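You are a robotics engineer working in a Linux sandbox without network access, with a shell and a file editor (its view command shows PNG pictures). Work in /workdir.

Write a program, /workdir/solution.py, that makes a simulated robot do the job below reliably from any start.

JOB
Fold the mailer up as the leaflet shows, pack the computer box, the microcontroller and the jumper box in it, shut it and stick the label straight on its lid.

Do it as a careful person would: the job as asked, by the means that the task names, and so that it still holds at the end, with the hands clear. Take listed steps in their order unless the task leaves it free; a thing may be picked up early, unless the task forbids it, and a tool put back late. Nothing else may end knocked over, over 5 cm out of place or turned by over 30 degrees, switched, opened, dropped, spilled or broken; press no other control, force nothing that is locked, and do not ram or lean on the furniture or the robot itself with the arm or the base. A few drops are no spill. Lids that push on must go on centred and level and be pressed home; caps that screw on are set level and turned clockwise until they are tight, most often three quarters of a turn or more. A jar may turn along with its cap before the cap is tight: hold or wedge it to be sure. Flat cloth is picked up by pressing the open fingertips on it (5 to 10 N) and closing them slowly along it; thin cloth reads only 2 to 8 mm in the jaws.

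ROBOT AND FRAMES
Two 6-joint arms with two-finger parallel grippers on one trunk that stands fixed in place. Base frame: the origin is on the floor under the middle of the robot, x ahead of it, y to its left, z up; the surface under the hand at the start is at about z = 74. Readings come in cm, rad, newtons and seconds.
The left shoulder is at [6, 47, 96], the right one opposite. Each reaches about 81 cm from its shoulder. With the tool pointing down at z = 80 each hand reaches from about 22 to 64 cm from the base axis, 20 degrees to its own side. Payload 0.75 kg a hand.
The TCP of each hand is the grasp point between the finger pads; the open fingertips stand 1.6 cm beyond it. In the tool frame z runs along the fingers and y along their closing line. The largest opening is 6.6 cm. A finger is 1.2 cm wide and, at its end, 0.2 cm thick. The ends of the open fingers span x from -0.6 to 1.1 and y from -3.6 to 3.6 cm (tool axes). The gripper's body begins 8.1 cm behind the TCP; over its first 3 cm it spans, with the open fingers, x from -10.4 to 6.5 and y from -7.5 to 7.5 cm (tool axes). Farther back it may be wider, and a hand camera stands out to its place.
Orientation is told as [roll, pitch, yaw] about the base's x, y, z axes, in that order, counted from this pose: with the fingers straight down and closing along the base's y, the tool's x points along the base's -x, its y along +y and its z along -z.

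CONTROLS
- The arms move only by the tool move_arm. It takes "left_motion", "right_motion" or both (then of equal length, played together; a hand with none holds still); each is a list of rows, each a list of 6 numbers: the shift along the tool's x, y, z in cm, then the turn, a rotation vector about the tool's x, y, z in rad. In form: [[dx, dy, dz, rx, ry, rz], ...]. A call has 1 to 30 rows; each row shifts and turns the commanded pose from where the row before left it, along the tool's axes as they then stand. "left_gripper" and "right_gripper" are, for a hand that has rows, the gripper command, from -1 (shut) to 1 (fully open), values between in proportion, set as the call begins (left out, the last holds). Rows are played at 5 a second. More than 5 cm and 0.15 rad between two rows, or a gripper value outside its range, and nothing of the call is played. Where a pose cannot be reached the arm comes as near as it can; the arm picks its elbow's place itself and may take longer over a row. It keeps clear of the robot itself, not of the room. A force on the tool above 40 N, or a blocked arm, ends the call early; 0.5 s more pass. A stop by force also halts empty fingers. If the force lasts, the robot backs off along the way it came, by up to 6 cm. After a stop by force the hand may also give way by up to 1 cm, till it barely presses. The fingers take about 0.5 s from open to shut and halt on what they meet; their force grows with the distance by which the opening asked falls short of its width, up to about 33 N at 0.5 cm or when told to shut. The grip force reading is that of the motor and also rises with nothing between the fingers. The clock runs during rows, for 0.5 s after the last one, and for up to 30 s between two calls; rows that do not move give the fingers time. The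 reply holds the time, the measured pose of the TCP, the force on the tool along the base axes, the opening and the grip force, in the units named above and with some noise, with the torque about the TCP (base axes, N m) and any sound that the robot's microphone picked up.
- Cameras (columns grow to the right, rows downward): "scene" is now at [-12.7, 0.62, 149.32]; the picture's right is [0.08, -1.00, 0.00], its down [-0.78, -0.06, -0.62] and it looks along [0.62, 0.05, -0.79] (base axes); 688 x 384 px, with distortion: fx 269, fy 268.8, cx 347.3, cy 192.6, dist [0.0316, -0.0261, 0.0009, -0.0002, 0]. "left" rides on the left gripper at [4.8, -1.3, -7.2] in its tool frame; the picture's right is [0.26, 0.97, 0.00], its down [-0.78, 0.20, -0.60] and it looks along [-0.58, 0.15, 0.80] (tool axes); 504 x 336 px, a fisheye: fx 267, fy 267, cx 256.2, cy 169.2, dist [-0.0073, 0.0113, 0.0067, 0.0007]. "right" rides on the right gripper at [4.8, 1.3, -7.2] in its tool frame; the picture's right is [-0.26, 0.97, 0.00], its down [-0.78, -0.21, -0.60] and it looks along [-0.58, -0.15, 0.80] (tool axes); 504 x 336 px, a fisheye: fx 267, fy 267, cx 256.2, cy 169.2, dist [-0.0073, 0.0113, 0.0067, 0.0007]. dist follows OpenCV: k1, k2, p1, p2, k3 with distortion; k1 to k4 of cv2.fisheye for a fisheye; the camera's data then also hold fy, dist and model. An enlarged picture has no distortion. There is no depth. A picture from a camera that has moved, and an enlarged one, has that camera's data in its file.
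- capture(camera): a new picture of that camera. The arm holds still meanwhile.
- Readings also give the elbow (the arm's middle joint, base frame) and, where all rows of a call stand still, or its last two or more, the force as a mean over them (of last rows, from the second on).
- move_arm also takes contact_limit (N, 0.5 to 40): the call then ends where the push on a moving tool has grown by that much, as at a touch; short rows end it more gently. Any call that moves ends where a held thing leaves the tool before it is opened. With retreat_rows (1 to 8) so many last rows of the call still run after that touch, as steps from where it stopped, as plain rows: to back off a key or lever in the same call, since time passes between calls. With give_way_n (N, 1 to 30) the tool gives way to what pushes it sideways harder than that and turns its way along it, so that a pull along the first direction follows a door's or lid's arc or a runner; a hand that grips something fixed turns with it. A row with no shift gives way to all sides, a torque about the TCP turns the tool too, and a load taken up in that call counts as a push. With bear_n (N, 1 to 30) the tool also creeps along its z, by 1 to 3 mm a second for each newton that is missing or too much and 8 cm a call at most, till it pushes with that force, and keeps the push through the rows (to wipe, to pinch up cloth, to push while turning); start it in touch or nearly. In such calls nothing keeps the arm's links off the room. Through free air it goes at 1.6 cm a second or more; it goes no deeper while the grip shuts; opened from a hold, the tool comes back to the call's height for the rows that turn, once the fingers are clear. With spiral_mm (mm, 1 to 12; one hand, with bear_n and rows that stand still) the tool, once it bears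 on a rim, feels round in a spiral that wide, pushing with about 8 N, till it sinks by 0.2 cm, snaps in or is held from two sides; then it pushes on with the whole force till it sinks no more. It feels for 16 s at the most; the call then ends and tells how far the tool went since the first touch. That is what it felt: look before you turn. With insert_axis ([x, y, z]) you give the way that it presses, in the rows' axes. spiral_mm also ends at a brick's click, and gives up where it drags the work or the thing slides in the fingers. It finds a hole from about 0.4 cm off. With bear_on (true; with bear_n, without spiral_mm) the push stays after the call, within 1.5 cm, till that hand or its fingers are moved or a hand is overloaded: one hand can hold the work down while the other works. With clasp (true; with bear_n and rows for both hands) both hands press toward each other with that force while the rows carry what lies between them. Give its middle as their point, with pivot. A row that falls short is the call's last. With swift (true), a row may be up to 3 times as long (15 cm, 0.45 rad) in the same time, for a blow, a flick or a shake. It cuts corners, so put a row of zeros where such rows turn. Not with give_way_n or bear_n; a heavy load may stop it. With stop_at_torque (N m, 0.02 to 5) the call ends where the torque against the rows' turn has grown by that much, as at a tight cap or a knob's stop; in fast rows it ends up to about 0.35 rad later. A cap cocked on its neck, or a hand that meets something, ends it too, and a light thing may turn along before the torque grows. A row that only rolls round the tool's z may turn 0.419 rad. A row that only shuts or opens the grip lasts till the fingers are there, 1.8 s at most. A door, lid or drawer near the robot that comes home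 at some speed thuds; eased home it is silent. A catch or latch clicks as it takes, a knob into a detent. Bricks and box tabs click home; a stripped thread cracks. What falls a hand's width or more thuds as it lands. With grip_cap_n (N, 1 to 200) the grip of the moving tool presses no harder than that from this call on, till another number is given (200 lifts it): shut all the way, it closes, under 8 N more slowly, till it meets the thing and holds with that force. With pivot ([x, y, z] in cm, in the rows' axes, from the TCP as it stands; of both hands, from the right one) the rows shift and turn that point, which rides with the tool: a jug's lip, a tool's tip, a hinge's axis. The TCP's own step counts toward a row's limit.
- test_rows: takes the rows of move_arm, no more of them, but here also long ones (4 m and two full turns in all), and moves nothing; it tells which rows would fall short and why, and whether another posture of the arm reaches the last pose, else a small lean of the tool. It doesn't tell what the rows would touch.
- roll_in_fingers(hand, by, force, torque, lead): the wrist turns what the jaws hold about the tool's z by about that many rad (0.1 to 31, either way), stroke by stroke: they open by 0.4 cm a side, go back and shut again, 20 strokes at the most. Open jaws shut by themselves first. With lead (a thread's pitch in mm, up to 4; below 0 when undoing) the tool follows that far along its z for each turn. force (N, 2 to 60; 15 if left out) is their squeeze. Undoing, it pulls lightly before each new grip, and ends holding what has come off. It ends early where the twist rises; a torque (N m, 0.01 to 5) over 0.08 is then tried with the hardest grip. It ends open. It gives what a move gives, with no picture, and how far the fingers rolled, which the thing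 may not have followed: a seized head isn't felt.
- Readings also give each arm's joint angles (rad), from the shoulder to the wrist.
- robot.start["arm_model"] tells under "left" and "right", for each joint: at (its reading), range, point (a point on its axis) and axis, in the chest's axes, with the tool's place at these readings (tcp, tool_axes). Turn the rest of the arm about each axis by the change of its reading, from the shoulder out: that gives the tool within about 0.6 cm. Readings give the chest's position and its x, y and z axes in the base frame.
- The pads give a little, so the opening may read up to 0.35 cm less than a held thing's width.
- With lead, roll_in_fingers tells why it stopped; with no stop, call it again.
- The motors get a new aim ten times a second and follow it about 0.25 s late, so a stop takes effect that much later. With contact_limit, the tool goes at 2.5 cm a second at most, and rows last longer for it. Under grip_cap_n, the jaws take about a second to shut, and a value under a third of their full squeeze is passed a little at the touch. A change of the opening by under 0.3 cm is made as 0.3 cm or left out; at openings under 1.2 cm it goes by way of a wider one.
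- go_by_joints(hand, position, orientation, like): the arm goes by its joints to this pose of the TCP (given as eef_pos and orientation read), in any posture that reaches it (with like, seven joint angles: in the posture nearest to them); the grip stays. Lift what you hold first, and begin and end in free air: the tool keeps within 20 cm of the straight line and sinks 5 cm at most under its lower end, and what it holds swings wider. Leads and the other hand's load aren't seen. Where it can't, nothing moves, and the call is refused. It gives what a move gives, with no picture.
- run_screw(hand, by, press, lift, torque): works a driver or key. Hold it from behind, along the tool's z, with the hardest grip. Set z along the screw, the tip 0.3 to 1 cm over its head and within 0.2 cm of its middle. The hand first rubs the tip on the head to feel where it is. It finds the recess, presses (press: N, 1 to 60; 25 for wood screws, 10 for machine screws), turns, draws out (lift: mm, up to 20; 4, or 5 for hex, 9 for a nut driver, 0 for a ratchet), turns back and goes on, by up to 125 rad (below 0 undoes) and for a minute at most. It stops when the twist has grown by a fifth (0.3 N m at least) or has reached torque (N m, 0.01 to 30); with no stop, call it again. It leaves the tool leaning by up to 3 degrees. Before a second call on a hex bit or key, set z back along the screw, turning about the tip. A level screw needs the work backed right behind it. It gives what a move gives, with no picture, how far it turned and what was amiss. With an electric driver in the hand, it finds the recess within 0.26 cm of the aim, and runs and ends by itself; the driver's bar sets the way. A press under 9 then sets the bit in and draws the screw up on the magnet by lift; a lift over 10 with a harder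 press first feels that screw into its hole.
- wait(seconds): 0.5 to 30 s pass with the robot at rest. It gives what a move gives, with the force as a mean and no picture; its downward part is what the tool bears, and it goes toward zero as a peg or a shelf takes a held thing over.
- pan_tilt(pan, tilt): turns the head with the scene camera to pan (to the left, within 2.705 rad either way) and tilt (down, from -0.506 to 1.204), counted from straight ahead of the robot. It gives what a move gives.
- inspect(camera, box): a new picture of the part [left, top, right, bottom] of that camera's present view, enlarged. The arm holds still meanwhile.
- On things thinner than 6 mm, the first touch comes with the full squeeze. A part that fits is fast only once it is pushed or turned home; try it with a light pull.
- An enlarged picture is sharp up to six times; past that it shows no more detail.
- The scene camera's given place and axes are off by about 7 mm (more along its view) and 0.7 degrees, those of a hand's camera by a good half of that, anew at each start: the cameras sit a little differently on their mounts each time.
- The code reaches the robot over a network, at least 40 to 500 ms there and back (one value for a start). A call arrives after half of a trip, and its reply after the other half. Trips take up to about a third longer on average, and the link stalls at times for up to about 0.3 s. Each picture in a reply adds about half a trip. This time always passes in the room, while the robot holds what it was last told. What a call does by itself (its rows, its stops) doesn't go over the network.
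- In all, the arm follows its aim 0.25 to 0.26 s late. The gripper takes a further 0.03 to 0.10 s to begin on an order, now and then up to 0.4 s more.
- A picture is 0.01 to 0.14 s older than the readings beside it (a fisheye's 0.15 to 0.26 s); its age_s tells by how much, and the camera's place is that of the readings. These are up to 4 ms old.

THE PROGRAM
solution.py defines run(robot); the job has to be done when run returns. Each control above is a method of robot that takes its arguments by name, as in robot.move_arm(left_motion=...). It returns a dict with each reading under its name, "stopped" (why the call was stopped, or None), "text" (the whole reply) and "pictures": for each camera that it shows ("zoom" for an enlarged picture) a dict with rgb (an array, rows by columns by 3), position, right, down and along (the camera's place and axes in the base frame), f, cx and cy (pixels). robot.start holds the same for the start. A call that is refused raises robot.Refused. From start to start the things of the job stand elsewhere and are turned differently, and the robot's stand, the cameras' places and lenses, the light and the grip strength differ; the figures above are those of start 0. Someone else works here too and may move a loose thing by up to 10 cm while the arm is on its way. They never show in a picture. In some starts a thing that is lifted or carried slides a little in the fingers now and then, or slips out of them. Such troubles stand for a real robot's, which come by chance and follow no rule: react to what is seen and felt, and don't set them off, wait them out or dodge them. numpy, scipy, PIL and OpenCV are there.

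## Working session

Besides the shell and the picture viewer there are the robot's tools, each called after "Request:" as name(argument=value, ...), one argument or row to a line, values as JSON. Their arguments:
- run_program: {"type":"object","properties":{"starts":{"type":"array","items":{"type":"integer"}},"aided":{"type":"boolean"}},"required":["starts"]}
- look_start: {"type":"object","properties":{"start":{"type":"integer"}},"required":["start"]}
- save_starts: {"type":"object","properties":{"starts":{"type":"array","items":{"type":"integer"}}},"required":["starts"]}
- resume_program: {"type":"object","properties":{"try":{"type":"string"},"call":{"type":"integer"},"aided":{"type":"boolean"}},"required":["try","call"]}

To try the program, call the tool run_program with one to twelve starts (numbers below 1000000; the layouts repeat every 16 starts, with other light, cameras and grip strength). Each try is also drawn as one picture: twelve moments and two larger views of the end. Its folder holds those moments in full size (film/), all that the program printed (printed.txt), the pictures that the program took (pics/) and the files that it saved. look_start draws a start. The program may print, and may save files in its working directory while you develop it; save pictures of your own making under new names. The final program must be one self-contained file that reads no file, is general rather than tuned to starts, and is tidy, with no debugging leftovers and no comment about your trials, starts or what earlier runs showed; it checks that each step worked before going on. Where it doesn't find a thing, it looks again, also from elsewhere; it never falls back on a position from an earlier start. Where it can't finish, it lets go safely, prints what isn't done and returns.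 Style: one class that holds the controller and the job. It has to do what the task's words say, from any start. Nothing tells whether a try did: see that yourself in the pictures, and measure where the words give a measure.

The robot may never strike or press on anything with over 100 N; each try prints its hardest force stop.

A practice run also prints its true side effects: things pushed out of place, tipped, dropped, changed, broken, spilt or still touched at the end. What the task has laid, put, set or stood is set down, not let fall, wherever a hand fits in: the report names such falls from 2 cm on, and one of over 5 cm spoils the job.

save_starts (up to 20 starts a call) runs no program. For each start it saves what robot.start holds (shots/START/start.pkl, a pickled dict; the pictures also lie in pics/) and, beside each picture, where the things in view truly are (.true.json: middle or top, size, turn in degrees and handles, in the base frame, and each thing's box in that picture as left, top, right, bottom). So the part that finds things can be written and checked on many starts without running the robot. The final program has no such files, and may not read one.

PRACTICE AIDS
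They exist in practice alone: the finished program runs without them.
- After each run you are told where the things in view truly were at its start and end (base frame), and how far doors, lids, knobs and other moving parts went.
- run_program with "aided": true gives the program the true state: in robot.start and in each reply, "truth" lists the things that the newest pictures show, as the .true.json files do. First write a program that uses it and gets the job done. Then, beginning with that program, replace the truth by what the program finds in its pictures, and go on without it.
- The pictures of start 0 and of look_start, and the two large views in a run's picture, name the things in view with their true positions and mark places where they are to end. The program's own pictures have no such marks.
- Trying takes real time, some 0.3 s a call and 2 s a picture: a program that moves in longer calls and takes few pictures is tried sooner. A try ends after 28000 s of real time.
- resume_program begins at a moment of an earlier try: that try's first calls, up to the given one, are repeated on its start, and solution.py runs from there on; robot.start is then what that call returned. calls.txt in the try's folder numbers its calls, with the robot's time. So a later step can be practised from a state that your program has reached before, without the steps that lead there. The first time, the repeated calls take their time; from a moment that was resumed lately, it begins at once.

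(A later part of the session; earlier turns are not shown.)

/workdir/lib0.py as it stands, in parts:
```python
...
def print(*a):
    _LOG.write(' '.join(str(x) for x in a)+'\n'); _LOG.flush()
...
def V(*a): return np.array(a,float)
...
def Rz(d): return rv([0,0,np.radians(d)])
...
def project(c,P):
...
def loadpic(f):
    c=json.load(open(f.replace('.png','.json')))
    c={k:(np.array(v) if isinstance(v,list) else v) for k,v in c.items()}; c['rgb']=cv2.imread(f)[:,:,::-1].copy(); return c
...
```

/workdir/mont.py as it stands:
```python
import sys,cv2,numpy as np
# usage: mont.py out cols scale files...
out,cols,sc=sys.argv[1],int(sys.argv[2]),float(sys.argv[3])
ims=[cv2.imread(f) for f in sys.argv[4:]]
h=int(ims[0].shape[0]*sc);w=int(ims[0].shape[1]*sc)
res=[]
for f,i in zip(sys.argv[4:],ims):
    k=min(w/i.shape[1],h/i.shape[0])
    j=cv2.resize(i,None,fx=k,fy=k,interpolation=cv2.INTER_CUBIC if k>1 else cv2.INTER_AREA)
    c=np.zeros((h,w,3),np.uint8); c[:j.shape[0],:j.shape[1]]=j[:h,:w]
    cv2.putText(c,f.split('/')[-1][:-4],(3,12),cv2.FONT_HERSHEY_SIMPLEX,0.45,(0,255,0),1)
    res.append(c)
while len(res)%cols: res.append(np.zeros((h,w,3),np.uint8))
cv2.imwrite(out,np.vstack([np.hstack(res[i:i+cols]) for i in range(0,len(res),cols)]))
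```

View /workdir/tmp/a.png

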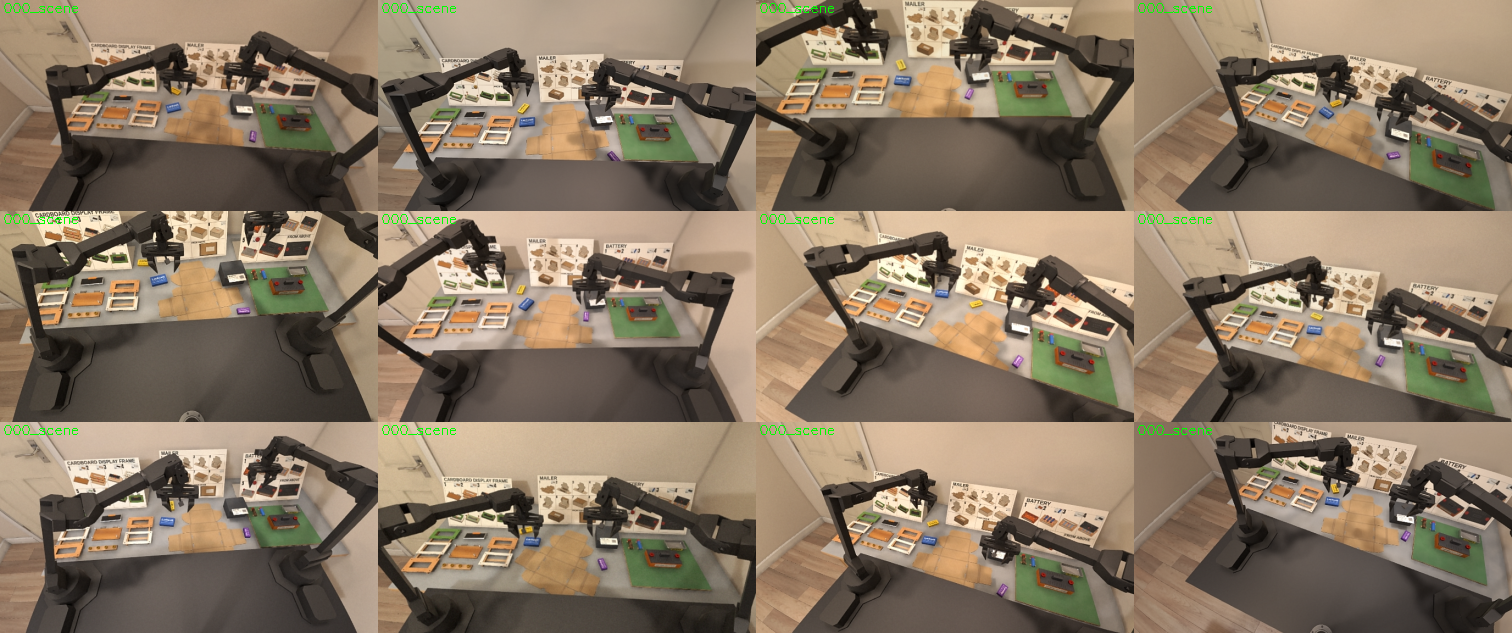

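```bash
cd /workdir && ls && cat lib0.py && cat exp.py && cat build.py lr.sh
```

```text
an1.py
an2.py
an3.py
build.py
exp.py
lib0.py
log.txt
lr.sh
mont.py
pics
runs
shots
solution.py
start0
tmp
import numpy as np, cv2, json, pickle, time
from scipy.spatial.transform import Rotation as Rot
np.set_printoptions(precision=2, suppress=True, linewidth=200)
_LOG=open('log.txt','a')
def print(*a):
    _LOG.write(' '.join(str(x) for x in a)+'\n'); _LOG.flush()
if __name__=='lib0':
    from builtins import print
R0=np.diag([-1.,1,-1])
def rpy(r,p,y): return Rot.from_euler('xyz',[r,p,y]).as_matrix()@R0
def rpyd(r,p,y): return rpy(*np.radians([r,p,y]))
def V(*a): return np.array(a,float)
def rv(v): return cv2.Rodrigues(np.array(v,float))[0]
def lg(R): return Rot.from_matrix(R).as_rotvec()
def unit(v): v=np.array(v,float); return v/np.linalg.norm(v)
def Rz(d): return rv([0,0,np.radians(d)])
def Rx(d): return rv([np.radians(d),0,0])
def Ry(d): return rv([0,np.radians(d),0])
def axes(z,y=None,x=None):
    z=unit(z)
    if y is not None:
        y=unit(V(*y)-z*(z@V(*y))); x=np.cross(y,z)
    else:
        x=unit(V(*x)-z*(z@V(*x))); y=np.cross(z,x)
    return np.c_[x,y,z]
def aim(az,tilt,roll=0):
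    """fingers lean by tilt deg from straight down toward azimuth az; roll 0: closing line level, D405 on the upper side"""
    return Rz(az)@Ry(-tilt)@R0@Rz(roll)
H=('left','right')
class Arm:
    def __init__(s,m,chest):
        k=[0,1,3,4,5,6]
        s.q0=np.array(m['at'])[k]; s.rng=np.array(m['range'])[k]
        s.pt=np.array(m['point'])[k]+chest; s.ax=np.array([unit(m['axis'][i]) for i in k])
        s.tcp=np.array(m['tcp'])+chest; U,_,W=np.linalg.svd(np.array(m['tool_axes']).T); s.R=U@W
    def fk(s,q,full=False):
        R=np.eye(3);t=np.zeros(3);P=[];A=[]
        for i in range(6):
            P.append(R@s.pt[i]+t);A.append(R@s.ax[i])
            Q=rv(s.ax[i]*(q[i]-s.q0[i])); t=t+R@(s.pt[i]-Q@s.pt[i]); R=R@Q
        p=R@s.tcp+t
        if not full: return p,R@s.R
        P=np.array(P);A=np.array(A)
        return p,R@s.R,np.r_[np.cross(A,p-P).T,A.T],P
    def ik(s,p,R,q):
        q=np.array(q,float)
        for it in range(40):
            a,B,J,_=s.fk(q,True); e=np.r_[p-a,20*lg(R@B.T)]; J[3:]*=20
            if np.linalg.norm(e)<0.005: break
            d=np.linalg.solve(J.T@J+0.5*np.eye(6),J.T@e); d*=min(1,0.4/np.abs(d).max())
            q=np.clip(q+d,s.rng[:,0]+0.02,s.rng[:,1]-0.02)
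        return q,np.linalg.norm(e)
    def aim_for(s,q,way,F):
        p,R,J,P=s.fk(q,True); ax=J[3:].T; G=np.zeros(6)
        for m,c,n in ((0.8,(P[1]+P[2])/2,2),(0.85,(P[2]+P[4])/2,3),(0.95,(P[4]+p)/2,6)):
            G[:n]+=m*0.0981*(np.cross(c-P[:n],[0,0,-1])*ax[:n]).sum(1)
        bias=G*V(0,2.45,2.55,2.5,12,0); play=V(5.5,0,0,3.3,3,5.5)+abs(G)*V(0,1.68,2.25,0,0,0)
        return q+(play*way-bias)/1000+J[:3].T@F/100/V(80,190,260,130,100,50)
def cam_R(c): return np.c_[c['right'],c['down'],c['along']]
def project(c,P):
    X=(np.atleast_2d(P)-c['position'])@cam_R(c)
    if c.get('model')=='fisheye':
        r=np.hypot(X[:,0],X[:,1])+1e-9; t=np.arctan2(r,X[:,2]); k=c['dist']
        d=t*(1+k[0]*t**2+k[1]*t**4+k[2]*t**6+k[3]*t**8); x,y=X[:,0]*d/r,X[:,1]*d/r
    else:
        x,y=X[:,0]/X[:,2],X[:,1]/X[:,2]
        if 'dist' in c:
            k=c['dist']; r=x*x+y*y; g=1+k[0]*r+k[1]*r*r+k[4]*r**3
            x,y=x*g+2*k[2]*x*y+k[3]*(r+2*x*x),y*g+k[2]*(r+2*y*y)+2*k[3]*x*y
    return np.c_[c['f']*x+c['cx'],c.get('fy',c['f'])*y+c['cy']]
def rays(c,U):
    U=np.atleast_2d(U).astype(float); x=(U[:,0]-c['cx'])/c['f']; y=(U[:,1]-c['cy'])/c.get('fy',c['f'])
    if c.get('model')=='fisheye':
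        d=np.hypot(x,y)+1e-9;t=d.copy();k=c['dist']
        for _ in range(8): t=d/(1+k[0]*t**2+k[1]*t**4+k[2]*t**6+k[3]*t**8)
        X=np.c_[x/d*np.sin(t),y/d*np.sin(t),np.cos(t)]
    else:
        if 'dist' in c:
            x,y=cv2.undistortPoints(np.c_[x,y].reshape(-1,1,2),np.eye(3),np.array(c['dist'])).reshape(-1,2).T
        X=np.c_[x,y,np.ones_like(x)]; X/=np.linalg.norm(X,axis=1)[:,None]
    return X@cam_R(c).T
def on_plane(c,U,z):
    d=rays(c,U); return c['position']+d*((z-c['position'][2])/d[:,2])[:,None]
def loadpic(f):
    c=json.load(open(f.replace('.png','.json')))
    c={k:(np.array(v) if isinstance(v,list) else v) for k,v in c.items()}; c['rgb']=cv2.imread(f)[:,:,::-1].copy(); return c
TIP=V(0.25,0,1.6)
class Ctl:
    def __init__(s,robot,state=None):
        s.r=robot; s.last=dict(robot.start); s.n=0
        if state is None:
            s.model=s.last['arm_model']; s.x={}
            s.cmd={h:(V(*s.last[h+'_eef_pos']),R0.copy()) for h in H}
        else:
            s.model=state['model']; s.cmd=state['cmd']; s.n=state['n']; s.x=state['x']; s.last={**state['last'],**s.last}
        s.arm={h:Arm(s.model[h],V(0.01,0,95.99)) for h in H}
        s.des=s.x.setdefault('des',{h:(*s.pose(h),np.zeros(3)) for h in H}); s.way=s.x.setdefault('way',{h:np.zeros(6) for h in H})
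        s.T=s.x.setdefault('T',{}); s.take(s.last)
    def take(s,o):
        t=o.get('truth')
        if t:
            for a in (t['things'] if isinstance(t,dict) else t): s.T[a['name']]=dict(a,n=s.n)
    def call(s,name,**k):
        o=getattr(s.r,name)(**k); s.n+=1
        s.last.update(o); s.take(o)
        return o
    def save(s):
        pickle.dump(dict(cmd=s.cmd,n=s.n,x=s.x,model=s.model,last={k:v for k,v in s.last.items() if k not in('pictures','truth')}),open(f'state_{s.n}.pkl','wb'))
    def pose(s,h): return V(*s.last[h+'_eef_pos']), rpy(*s.last[h+'_orientation'])
    def q(s,h): return np.array(s.last[h+'_joint angles'])[[0,1,3,4,5,6]]
    def force(s,h): return V(*s.last[h+'_contact_force'])
    def show(s,tag='',hands=H):
        t=f'[{s.n}] {tag} t={s.last["time_s"]}'
        for h in hands:
            p,R=s.pose(h); t+=f' | {h[0]} tip{s.toM(p+R@TIP)} d{(p-s.des[h][0]).round(2)} F{s.force(h).round(0)} w{s.last[h+"_grip_width"]}'
        if s.last.get('stopped'): t+=' STOP '+str(s.last['stopped'])
        print(t)
    def setM(s):
        m=s.T['mailer']; s.x['M']=(V(*m['centre'][:2],74),Rz(m['yaw']+90))
    def toM(s,p):
        if 'M' not in s.x: return p
        o,R=s.x['M']; return R.T@(p-o)
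    def P(s,tip,R,pt=TIP,F=(0,0,0)):
        o,Q=s.x['M']; R=Q@R; return (o+Q@V(*tip)-R@pt,R,Q@V(*F))
    def angles(s):
        m=s.T['mailer']
        print(f'   [{s.n}] mailer',m['centre'],m['yaw'],m.get('tilt'),{k[7:].replace('left ','L').replace('right ','R').replace(' wall',''):v['now'] for k,v in s.T.items() if 'now' in v and v['n']>=s.n-1 and abs(v['now'])>0.6})
    def move(s,left=None,right=None,speed=15,rspeed=0.6,lg_=None,rg=None,hold=0,**k):
        """waypoint lists [(p,R[,F]),...]"""
        W={h:w for h,w in (('left',left),('right',right)) if w is not None}
        W={h:[(*a,np.zeros(3))[:3] for a in (w if isinstance(w,list) else [w])] for h,w in W.items()}
        m=max(len(w) for w in W.values())
        cur={h:s.des[h] for h in W}; P={h:[] for h in W}
        for i in range(m):
            tg={h:W[h][min(i,len(W[h])-1)] for h in W}
            n=max(max(np.linalg.norm(tg[h][0]-cur[h][0])/(speed/5),np.linalg.norm(lg(cur[h][1].T@tg[h][1]))/(rspeed/5),np.linalg.norm(tg[h][2]-cur[h][2])/5) for h in W)
            n=max(1,int(np.ceil(n-1e-6)))
            for h in W:
                d=lg(cur[h][1].T@tg[h][1]); ta=cur[h][0]+cur[h][1]@TIP; tb=tg[h][0]+tg[h][1]@TIP
                for j in range(1,n+1):
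                    R=cur[h][1]@rv(d*j/n)
                    P[h].append((ta+(tb-ta)*j/n-R@TIP,R,cur[h][2]+(tg[h][2]-cur[h][2])*j/n))
            cur=tg
        C={h:[] for h in W}
        for h in W:
            P[h]+=[P[h][-1]]*hold
            q=s.arm[h].ik(*s.des[h][:2],s.q(h))[0]; way=s.way[h]
            for p,R,F in P[h]:
                q2,e=s.arm[h].ik(p,R,q)
                if e>0.1: raise RuntimeError(f'unreachable {h} {p} {s.toM(p+R@TIP)} q={q2} e={e:.2f}')
                way=np.clip(way+(q2-q)/0.002,-1,1); q=q2
                C[h].append((*s.arm[h].fk(s.arm[h].aim_for(q,way,F)),way))
        N=len(next(iter(P.values())))
        for a in range(0,N,30):
            kw=dict(k)
            for h in W:
                rows=[];p,R=s.cmd[h]
                for q,Q,way in C[h][a:a+30]:
                    d=R.T@(q-p); r=lg(R.T@Q)
                    if not k.get('swift'): d*=min(1,4.9/(np.linalg.norm(d)+1e-9)); r*=min(1,0.148/(np.linalg.norm(r)+1e-9))
                    rows.append([*map(float,d),*map(float,r)]);p,R=p+R@d,R@rv(r)
                kw[h+'_motion']=rows; s.cmd[h]=(p,R); s.way[h]=way; s.des[h]=P[h][a:a+30][-1]
            if lg_ is not None: kw['left_gripper']=lg_
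            if rg is not None: kw['right_gripper']=rg
            o=s.call('move_arm',**kw)
            odd=[l for l in o['text'].split('\n') if not l.startswith(('time_s','left_','right_','chest','head','left joints allow','right joints allow','truth','stops so far'))]
            if odd and 'contact_limit' not in k: print('   NOTE',s.n,odd)
            if o['stopped'] or 'out of reach' in o['text']:
                for h in W: s.sync(h)
                s.save(); break
            s.save()
        return o
    def sync(s,h):
        s.cmd[h]=s.pose(h); s.des[h]=(*s.pose(h),np.zeros(3))
    def jump(s,h,p,R,**k):
        s.call('go_by_joints',hand=h,position=[float(a) for a in p],orientation=[float(a) for a in Rot.from_matrix(R@R0.T).as_euler('xyz')],**k)
        s.cmd[h]=(p,R); s.des[h]=(*s.pose(h),np.zeros(3)); s.save()
    def tip(s,h,pt=TIP):
        p,R=s.pose(h); return s.toM(p+R@pt)
    def fix(s,*hs):
        for h in hs: s.cmd[h]=(s.cmd[h][0]+s.pose(h)[0]-s.des[h][0],s.cmd[h][1])
    def touch(s,h,x,y,R,pt=TIP,z=0,F=7):
        s.go(h,[s.P((x,y,z+1.5),R,pt),s.P((x,y,z-0.2),R,pt),s.P((x,y,z-0.2),R,pt,F=(0,0,-F))],speed=4,hold=1)
        t=s.tip(h,pt); print('   touch',h,t,s.force(h)); return t
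    def go(s,h,w,g=None,**k): return s.move(**{h:w,'lg_' if h=='left' else 'rg':g},**k)
    def cap(s,c):
        o=s.call('capture',camera=c); s.save(); return o['pictures'][c]
    def zoom(s,c,box):
        o=s.call('inspect',camera=c,box=[int(b) for b in box]); s.save(); return o['pictures']['zoom']
    def head(s,pan,tilt):
        s.call('pan_tilt',pan=pan,tilt=tilt); s.x['scene']={k:v for k,v in s.cap('scene').items() if k!='rgb'}
    def look(s,p=(3,0,3),w=200,M=True):
        if M: o,Q=s.x['M']; p=o+Q@V(*p)
        u,v=project(s.x['scene'],V(*p))[0]; h=w*0.558
        z=s.zoom('scene',[max(0,u-w/2),max(0,v-h/2),min(688,u+w/2),min(384,v+h/2)]); 
        if 'mailer' in s.T: s.angles()
        return z
def run(robot):
    c=Ctl(robot,STATE); c.setM()
    def RR(t): return axes(aim(90,t)[:,2],x=(-1,0,0))
    def arc(a,r): return (0,-8.83-r*np.cos(np.radians(a)),r*np.sin(np.radians(a)))
    tl=lambda a: 60 if a<70 else max(20,60-(a-70)*0.9)
    def to(a0,a1): c.go('right',[c.P(arc(a,5.5),RR(tl(a))) for a in np.linspace(a0,a1,6)],speed=8,hold=1); c.look((0,-8,5),110)
    to(90,50)
    to(50,145); c.call('wait',seconds=25); to(145,50)
    for i in range(2): to(50,145); to(145,50)
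    to(50,90); to(90,50)
    c.call('wait',seconds=25); c.look((0,-8,5),110)
    cam=c.x['scene']
    c.head(0,1.2)
import sys,pickle,base64,zlib
src=open('lib0.py').read()
st='None'
if len(sys.argv)>2:
    b=base64.b64encode(zlib.compress(open(f'runs/{sys.argv[1]}/state_{sys.argv[2]}.pkl','rb').read())).decode()
    st=f'pickle.loads(__import__("zlib").decompress(__import__("base64").b64decode("{b}")))'
open('solution.py','w').write(src+'\nSTATE='+st+'\n'+open('exp.py').read())
#!/bin/bash
# show log of the newest run, montage of its own pictures
d=$(ls -d /workdir/runs/* | sort -V | tail -1); echo $d; cat $d/log.txt | cut -c1-330; tail -5 $d/printed.txt | cut -c1-300
fs=$(ls $d/pics/*.png | grep -v '/000_' | grep -E "${1:-zoom}" | tail -${3:-12})
[ -n "$fs" ] && python3 /workdir/mont.py /workdir/tmp/b.png ${2:-3} ${4:-0.7} $fs
```

View /workdir/start0/pics/000_scene.png

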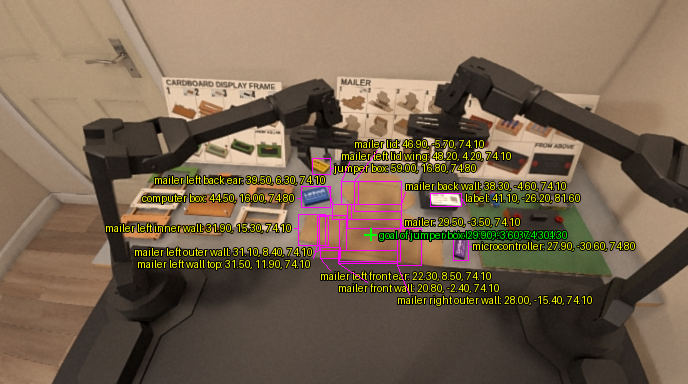

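```bash
cd /workdir && ls tmp runs shots shots/3 shots/3/pics; ls runs/* | head -80; cat shots/3/pics/000_scene.true.json | python3 -c "
import json,sys
t=json.load(sys.stdin)
for a in (t['things'] if isinstance(t,dict) else t): print(a)
" | cut -c1-420
```

```text
runs:
002_start1
003_start0
004_start0
005_start3
006_start3
007_start3
008_start3
009_start3
010_start3
011_start20
011_start3
012_start3
013_start3
014_start3
015_start3
016_start3
017_start3
018_start3

shots:
0
1
10
11
12
13
14
15
2
3
4
5
6
7
8
9

shots/3:
pics
start.pkl

shots/3/pics:
000_left.json
000_left.png
000_left.true.json
000_right.json
000_right.png
000_right.true.json
000_scene.json
000_scene.png
000_scene.true.json

tmp:
a.png
a1.png
a2.png
b.png
runs/002_start1:
pics

runs/003_start0:
calls.txt
film
film.png
pics
printed.txt
solution.py

runs/004_start0:
calls.txt
film
film.png
pics
printed.txt
solution.py
state_10.pkl
state_11.pkl
state_12.pkl
state_13.pkl
state_14.pkl
state_15.pkl
state_16.pkl
state_17.pkl
state_2.pkl
state_3.pkl
state_4.pkl
state_5.pkl
state_6.pkl
state_7.pkl
state_8.pkl
state_9.pkl

runs/005_start3:
calls.txt
film
film.png
pics
printed.txt
solution.py
state_1.pkl
state_10.pkl
state_11.pkl
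state_12.pkl
state_13.pkl
state_14.pkl
state_15.pkl
state_16.pkl
state_17.pkl
state_18.pkl
state_19.pkl
state_20.pkl
state_21.pkl
state_22.pkl
state_23.pkl
state_3.pkl
state_4.pkl
state_5.pkl
state_6.pkl
state_7.pkl
state_8.pkl
state_9.pkl

runs/006_start3:
calls.txt
film
film.png
pics
printed.txt
solution.py
state_10.pkl
state_11.pkl
state_12.pkl
state_13.pkl
state_14.pkl
state_15.pkl
state_16.pkl
state_17.pkl
{'name': 'mailer', 'centre': [34.5, -0.3, 74.1], 'size': [17.6, 11.3, 0.3], 'yaw': -94.0, 'tilt': 0, 'foot_top_z': [74.0, 74.3], 'box': [282, 187, 338, 224]}
{'name': 'computer box', 'centre': [49.2, 21.6, 74.8], 'size': [8.8, 5.7, 1.7], 'yaw': -86.0, 'tilt': 0, 'foot_top_z': [74.0, 75.7], 'box': [225, 169, 254, 190]}
{'name': 'mailer inside', 'top': [34.9, -0.3, 74.3], 'size': [13.2, 8.6], 'yaw': -94.0}
{'name': 'microcontroller', 'centre': [29.3, -25.9, 74.8], 'size': [6.2, 3.0, 1.6], 'yaw': 1.0, 'tilt': 0, 'foot_top_z': [74.0, 75.6], 'box': [383, 194, 398, 213]}
{'name': 'jumper box', 'centre': [62.8, 24.2, 74.8], 'size': [7.6, 4.0, 1.6], 'yaw': -38.0, 'tilt': 0, 'foot_top_z': [74.0, 75.6], 'box': [224, 145, 244, 162]}
{'name': 'label', 'centre': [47.9, -23.3, 81.6], 'size': [8.8, 4.4, 0.0], 'yaw': -80.0, 'tilt': 0, 'foot_top_z': [81.5, 81.6], 'box': [355, 141, 383, 156]}
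{'name': 'mailer left wall top', 'centre': [35.7, 15.2, 74.1], 'moves': 'turns', 'axis': [1.0, -0.08, 0.0], 'pivot': [35.7, 14.8, 74.1], 'now': 0.0, 'shut_open': [90.0, 0.0], 'box': [259, 196, 262, 225]}
{'name': 'mailer left outer wall', 'centre': [35.4, 11.7, 74.1], 'moves': 'turns', 'axis': [1.0, -0.08, 0.0], 'pivot': [35.2, 8.5, 74.1], 'now': -0.0, 'shut_open': [90.0, 0.0], 'box': [261, 193, 282, 226]}
{'name': 'mailer left inner wall', 'centre': [35.9, 18.6, 74.1], 'handles': [[36.1, 20.9, 74.1]], 'moves': 'turns', 'axis': [1.0, -0.08, 0.0], 'pivot': [35.7, 15.5, 74.1], 'now': 0.0, 'shut_open': [90.0, 0.0], 'box': [238, 196, 260, 226]}
{'name': 'mailer left back ear', 'centre': [44.0, 10.0, 74.1], 'handles': [[43.7, 12.0, 74.1]], 'moves': 'turns', 'axis': [1.0, -0.08, 0.0], 'pivot': [44.0, 7.5, 74.1], 'now': 0.0, 'shut_open': [90.0, 0.0], 'box': [267, 179, 283, 194]}
{'name': 'mailer left front ear', 'centre': [26.7, 11.4, 74.1], 'handles': [[27.2, 13.3, 74.1]], 'moves': 'turns', 'axis': [1.0, -0.08, 0.0], 'pivot': [26.3, 8.9, 74.1], 'now': -0.0, 'shut_open': [90.0, 0.0], 'box': [265, 224, 283, 241]}
{'name': 'mailer right inner wall', 'centre': [33.1, -19.1, 74.1], 'handles': [[32.9, -21.4, 74.1]], 'moves': 'turns', 'axis': [-1.0, 0.08, 0.0], 'pivot': [33.3, -16.0, 74.1], 'now': 0.0, 'shut_open': [90.0, 0.0], 'box': [355, 184, 378, 213]}
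{'name': 'mailer right wall top', 'centre': [33.4, -15.7, 74.1], 'moves': 'turns', 'axis': [-1.0, 0.08, 0.0], 'pivot': [33.4, -15.4, 74.1], 'now': 0.0, 'shut_open': [90.0, 0.0], 'box': [353, 186, 359, 213]}
{'name': 'mailer right outer wall', 'centre': [33.6, -12.2, 74.1], 'moves': 'turns', 'axis': [-1.0, 0.08, 0.0], 'pivot': [33.9, -9.1, 74.1], 'now': -0.0, 'shut_open': [90.0, 0.0], 'box': [334, 185, 359, 217]}
{'name': 'mailer left lid wing', 'centre': [52.7, 8.4, 74.1], 'handles': [[54.0, 10.6, 74.1]], 'moves': 'turns', 'axis': [1.0, -0.08, 0.0], 'pivot': [52.3, 6.1, 74.1], 'now': 0.0, 'shut_open': [90.0, 0.0], 'box': [269, 156, 285, 178]}
{'name': 'mailer back wall', 'centre': [43.3, -0.9, 74.1], 'moves': 'turns', 'axis': [-0.08, -1.0, 0.0], 'pivot': [40.2, -0.7, 74.1], 'now': -0.0, 'shut_open': [90.0, 0.0], 'box': [283, 173, 333, 193]}
```

```bash
cd /workdir && ls runs/003_start0/pics runs/002_start1/pics; cat runs/003_start0/solution.py | tail -30
```

```text
runs/002_start1/pics:
000_left.json
000_left.png
000_right.json
000_right.png
000_scene.json
000_scene.png

runs/003_start0/pics:
000_left.json
000_left.png
000_right.json
000_right.png
000_scene.json
000_scene.png
003_scene.json
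003_scene.png
004_zoom.json
004_zoom.png
005_zoom.json
005_zoom.png
006_zoom.json
006_zoom.png
007_zoom.json
007_zoom.png
008_zoom.json
008_zoom.png
009_zoom.json
009_zoom.png
010_zoom.json
010_zoom.png
import numpy as np
from PIL import Image
def run(robot):
    print([a for a in dir(robot) if not a.startswith('_')])
    r=robot.move_arm(left_motion=[[0.5,4,-0.5,0,0,0]]*8,right_motion=[[0.5,-4,-0.5,0,0,0]]*8)
    print(r['text']); print(r.keys(), r['pictures'].keys())
    r=robot.pan_tilt(pan=0,tilt=0.85)
    print(r['text']); print(r.keys(), r['pictures'].keys())
    r=robot.capture(camera='scene')
    print(r['text'])
    for box in ([310,80,470,190],[310,80,390,135],[390,80,470,135],[310,125,390,180],[390,125,470,180],[260,170,480,300],[400,180,470,240]):
        r=robot.inspect(camera='scene',box=box)
        print(r['text'], {k:(v if k!='rgb' else v.shape) for k,v in r['pictures']['zoom'].items()})
```

View /workdir/runs/018_start3/film.png

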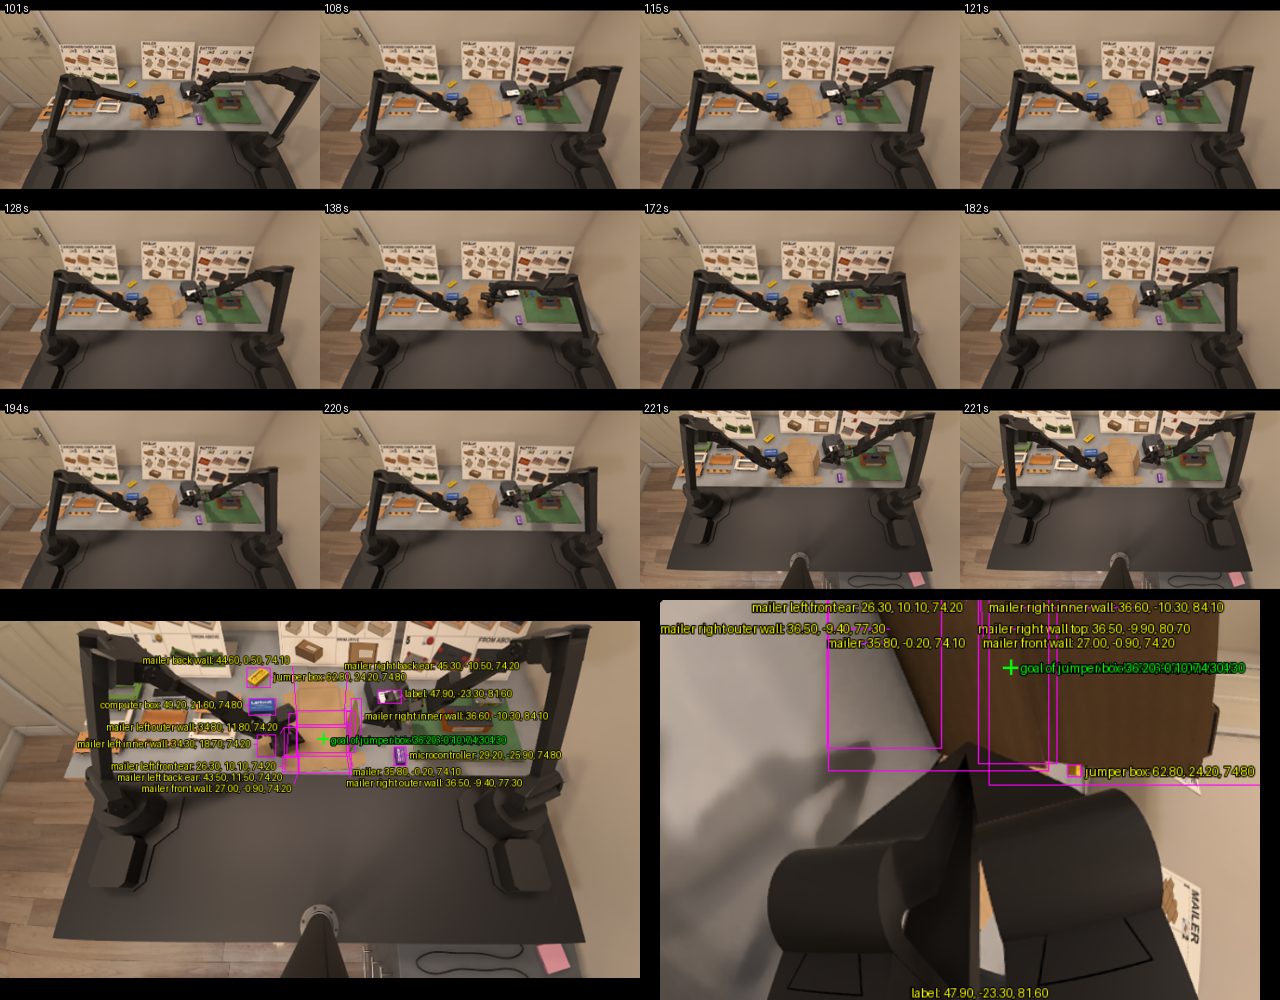

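```bash
cd /workdir && python3 mont.py tmp/a.png 2 1.0 runs/003_start0/pics/00{5,6,7,8}_zoom.png && python3 mont.py tmp/a1.png 2 1.0 runs/003_start0/pics/0{09,10}_zoom.png; cat mont.py
```

```text
import sys,cv2,numpy as np
# usage: mont.py out cols scale files...
out,cols,sc=sys.argv[1],int(sys.argv[2]),float(sys.argv[3])
ims=[cv2.imread(f) for f in sys.argv[4:]]
h=int(ims[0].shape[0]*sc);w=int(ims[0].shape[1]*sc)
res=[]
for f,i in zip(sys.argv[4:],ims):
    k=min(w/i.shape[1],h/i.shape[0])
    j=cv2.resize(i,None,fx=k,fy=k,interpolation=cv2.INTER_CUBIC if k>1 else cv2.INTER_AREA)
    c=np.zeros((h,w,3),np.uint8); c[:j.shape[0],:j.shape[1]]=j[:h,:w]
    cv2.putText(c,f.split('/')[-1][:-4],(3,12),cv2.FONT_HERSHEY_SIMPLEX,0.45,(0,255,0),1)
    res.append(c)
while len(res)%cols: res.append(np.zeros((h,w,3),np.uint8))
cv2.imwrite(out,np.vstack([np.hstack(res[i:i+cols]) for i in range(0,len(res),cols)]))
```

View /workdir/tmp/a.png

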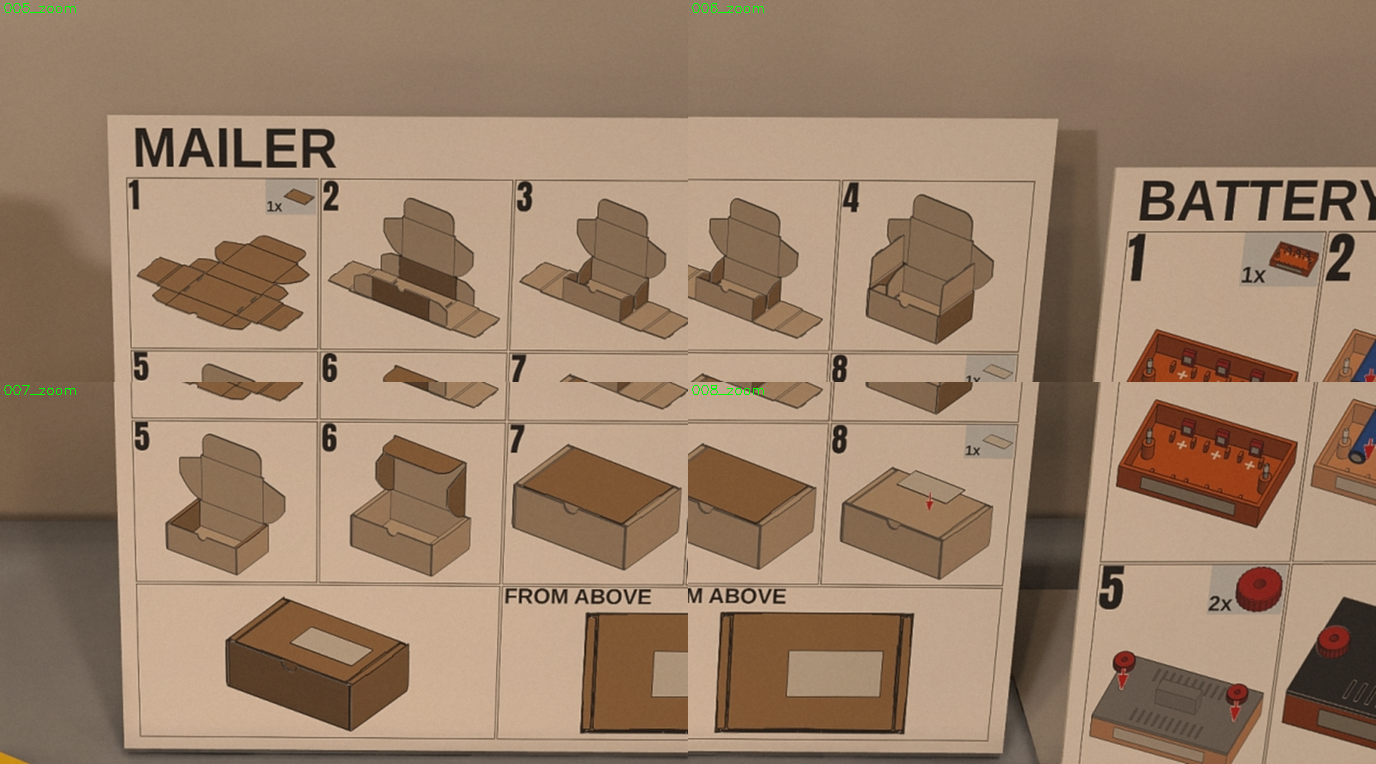

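View /workdir/tmp/a1.png

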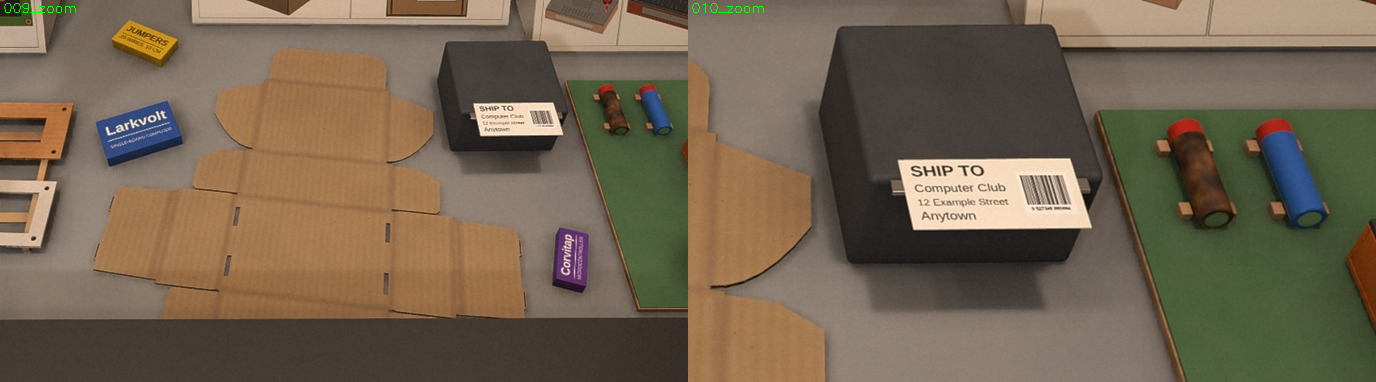

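```bash
cd /workdir && cat > top.py <<'E'
import sys; from lib0 import *
def topview(c,z=74,x0=10,x1=72,y0=-45,y1=45,s=4.4):
    X,Y=np.meshgrid(np.arange(x1,x0,-1/s),np.arange(y1,y0,-1/s),indexing='ij')
    U=project(c,np.c_[X.ravel(),Y.ravel(),np.full(X.size,z)]).reshape(*X.shape,2).astype(np.float32)
    return cv2.remap(c['rgb'],U[...,0],U[...,1],cv2.INTER_CUBIC)
if __name__=='__main__':
    ims=[]
    for i in range(16):
        c=loadpic(f'shots/{i}/pics/000_scene.png'); im=topview(c)[:,:,::-1].copy()
        im=np.clip(im*(110/im.mean()),0,255).astype(np.uint8)
        t=json.load(open(f'shots/{i}/pics/000_scene.true.json')); t=t['things'] if isinstance(t,dict) else t
        T={a['name']:a for a in t}; m=T['mailer']; o=V(*m['centre']); Q=Rz(m['yaw']+90)
        print(i,'mailer',o[:2],m['yaw']+90,*[(k[:5],(Q.T@(V(*T[k]['centre'])-o))[:2].round(1).tolist(),int((T[k]['yaw']-m['yaw']-90+90)%180-90)) for k in('computer box','microcontroller','jumper box','label') if k in T])
        cv2.putText(im,str(i),(3,16),0,0.6,(0,255,0),2); ims.append(im)
    cv2.imwrite('tmp/a.png',np.vstack([np.hstack(ims[i:i+4]) for i in range(0,16,4)]))
E
python3 top.py
```

```text
0 mailer [29.5 -3.5] -7.0 ('compu', [12.5, 21.2], -61) ('micro', [1.7, -27.1], -10) ('jumpe', [26.8, 23.7], 69) ('label', [14.3, -21.1], -82)
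1 mailer [34.2 -3.4] -18.0 ('compu', [11.2, 18.2], -64) ('micro', [15.3, -27.0], -9) ('jumpe', [19.9, 24.5], 26) ('label', [23.0, -23.5], -71)
2 mailer [32.1  2.5] 8.0 ('compu', [15.8, 22.4], 89) ('micro', [-12.0, -21.9], 25) ('jumpe', [27.1, 25.6], -30) ('label', [7.2, -21.3], -90)
3 mailer [34.5 -0.3] -4.0 ('compu', [13.1, 22.9], -82) ('micro', [-3.4, -25.9], 5) ('jumpe', [26.5, 26.4], -34) ('label', [15.0, -22.0], -76)
4 mailer [28.7  8.8] -12.0 ('compu', [12.5, 19.8], -84) ('micro', [11.4, -18.5], -14) ('jumpe', [23.7, 24.9], 37) ('label', [19.2, -22.9], -71)
5 mailer [27.   8.5] -9.0 ('compu', [16.0, 19.7], 79) ('micro', [9.0, -25.3], -49) ('jumpe', [26.8, 18.3], -32) ('label', [18.7, -24.3], -80)
6 mailer [35.8  6.2] -12.0 ('compu', [9.1, 18.8], -80) ('micro', [6.4, -25.1], -41) ('jumpe', [18.6, 23.0], -84) ('label', [17.9, -25.2], -72)
7 mailer [30.6  3.9] 12.0 ('compu', [16.8, 19.5], -88) ('micro', [-3.2, -25.7], -11) ('jumpe', [28.3, 16.1], 30) ('label', [4.7, -22.1], 73)
8 mailer [32.7 -8.4] 8.0 ('compu', [18.1, 19.8], -85) ('micro', [-10.3, -19.7], 83) ('jumpe', [32.8, 26.5], 78) ('label', [5.7, -19.9], 87)
9 mailer [32.7  7.8] -9.0 ('compu', [16.7, 20.6], -22) ('micro', [12.2, -17.8], 1) ('jumpe', [28.8, 28.0], 1) ('label', [18.6, -23.3], -76)
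10 mailer [27.   6.2] -20.0 ('compu', [21.9, 35.4], -59) ('micro', [10.0, -23.7], -2) ('jumpe', [28.8, 12.9], -30) ('label', [23.8, -16.5], -65)
11 mailer [28.1 12.4] -15.0 ('compu', [12.8, 17.7], -68) ('micro', [13.2, -23.6], -5) ('jumpe', [23.4, 22.7], -89) ('label', [22.6, -25.7], -69)
12 mailer [ 30.  -12.3] 2.0 ('compu', [14.8, 22.4], 78) ('micro', [1.7, -24.0], -6) ('jumpe', [28.1, 19.6], 3) ('label', [12.8, -21.5], -89)
13 mailer [34.6 10.3] -22.0 ('compu', [10.2, 20.7], -70) ('micro', [12.6, -20.6], 39) ('jumpe', [16.1, 29.5], -45) ('label', [23.2, -20.0], -68)
14 mailer [29.9 13.1] 4.0 ('compu', [14.6, 18.2], -88) ('micro', [-6.5, -27.4], -28) ('jumpe', [30.8, 21.0], -50) ('label', [9.6, -25.0], 86)
15 mailer [33.6 -1.4] 11.0 ('compu', [18.0, 19.2], -90) ('micro', [1.5, -25.8], -27) ('jumpe', [29.8, 19.5], 24) ('label', [8.4, -23.0], 88)
```

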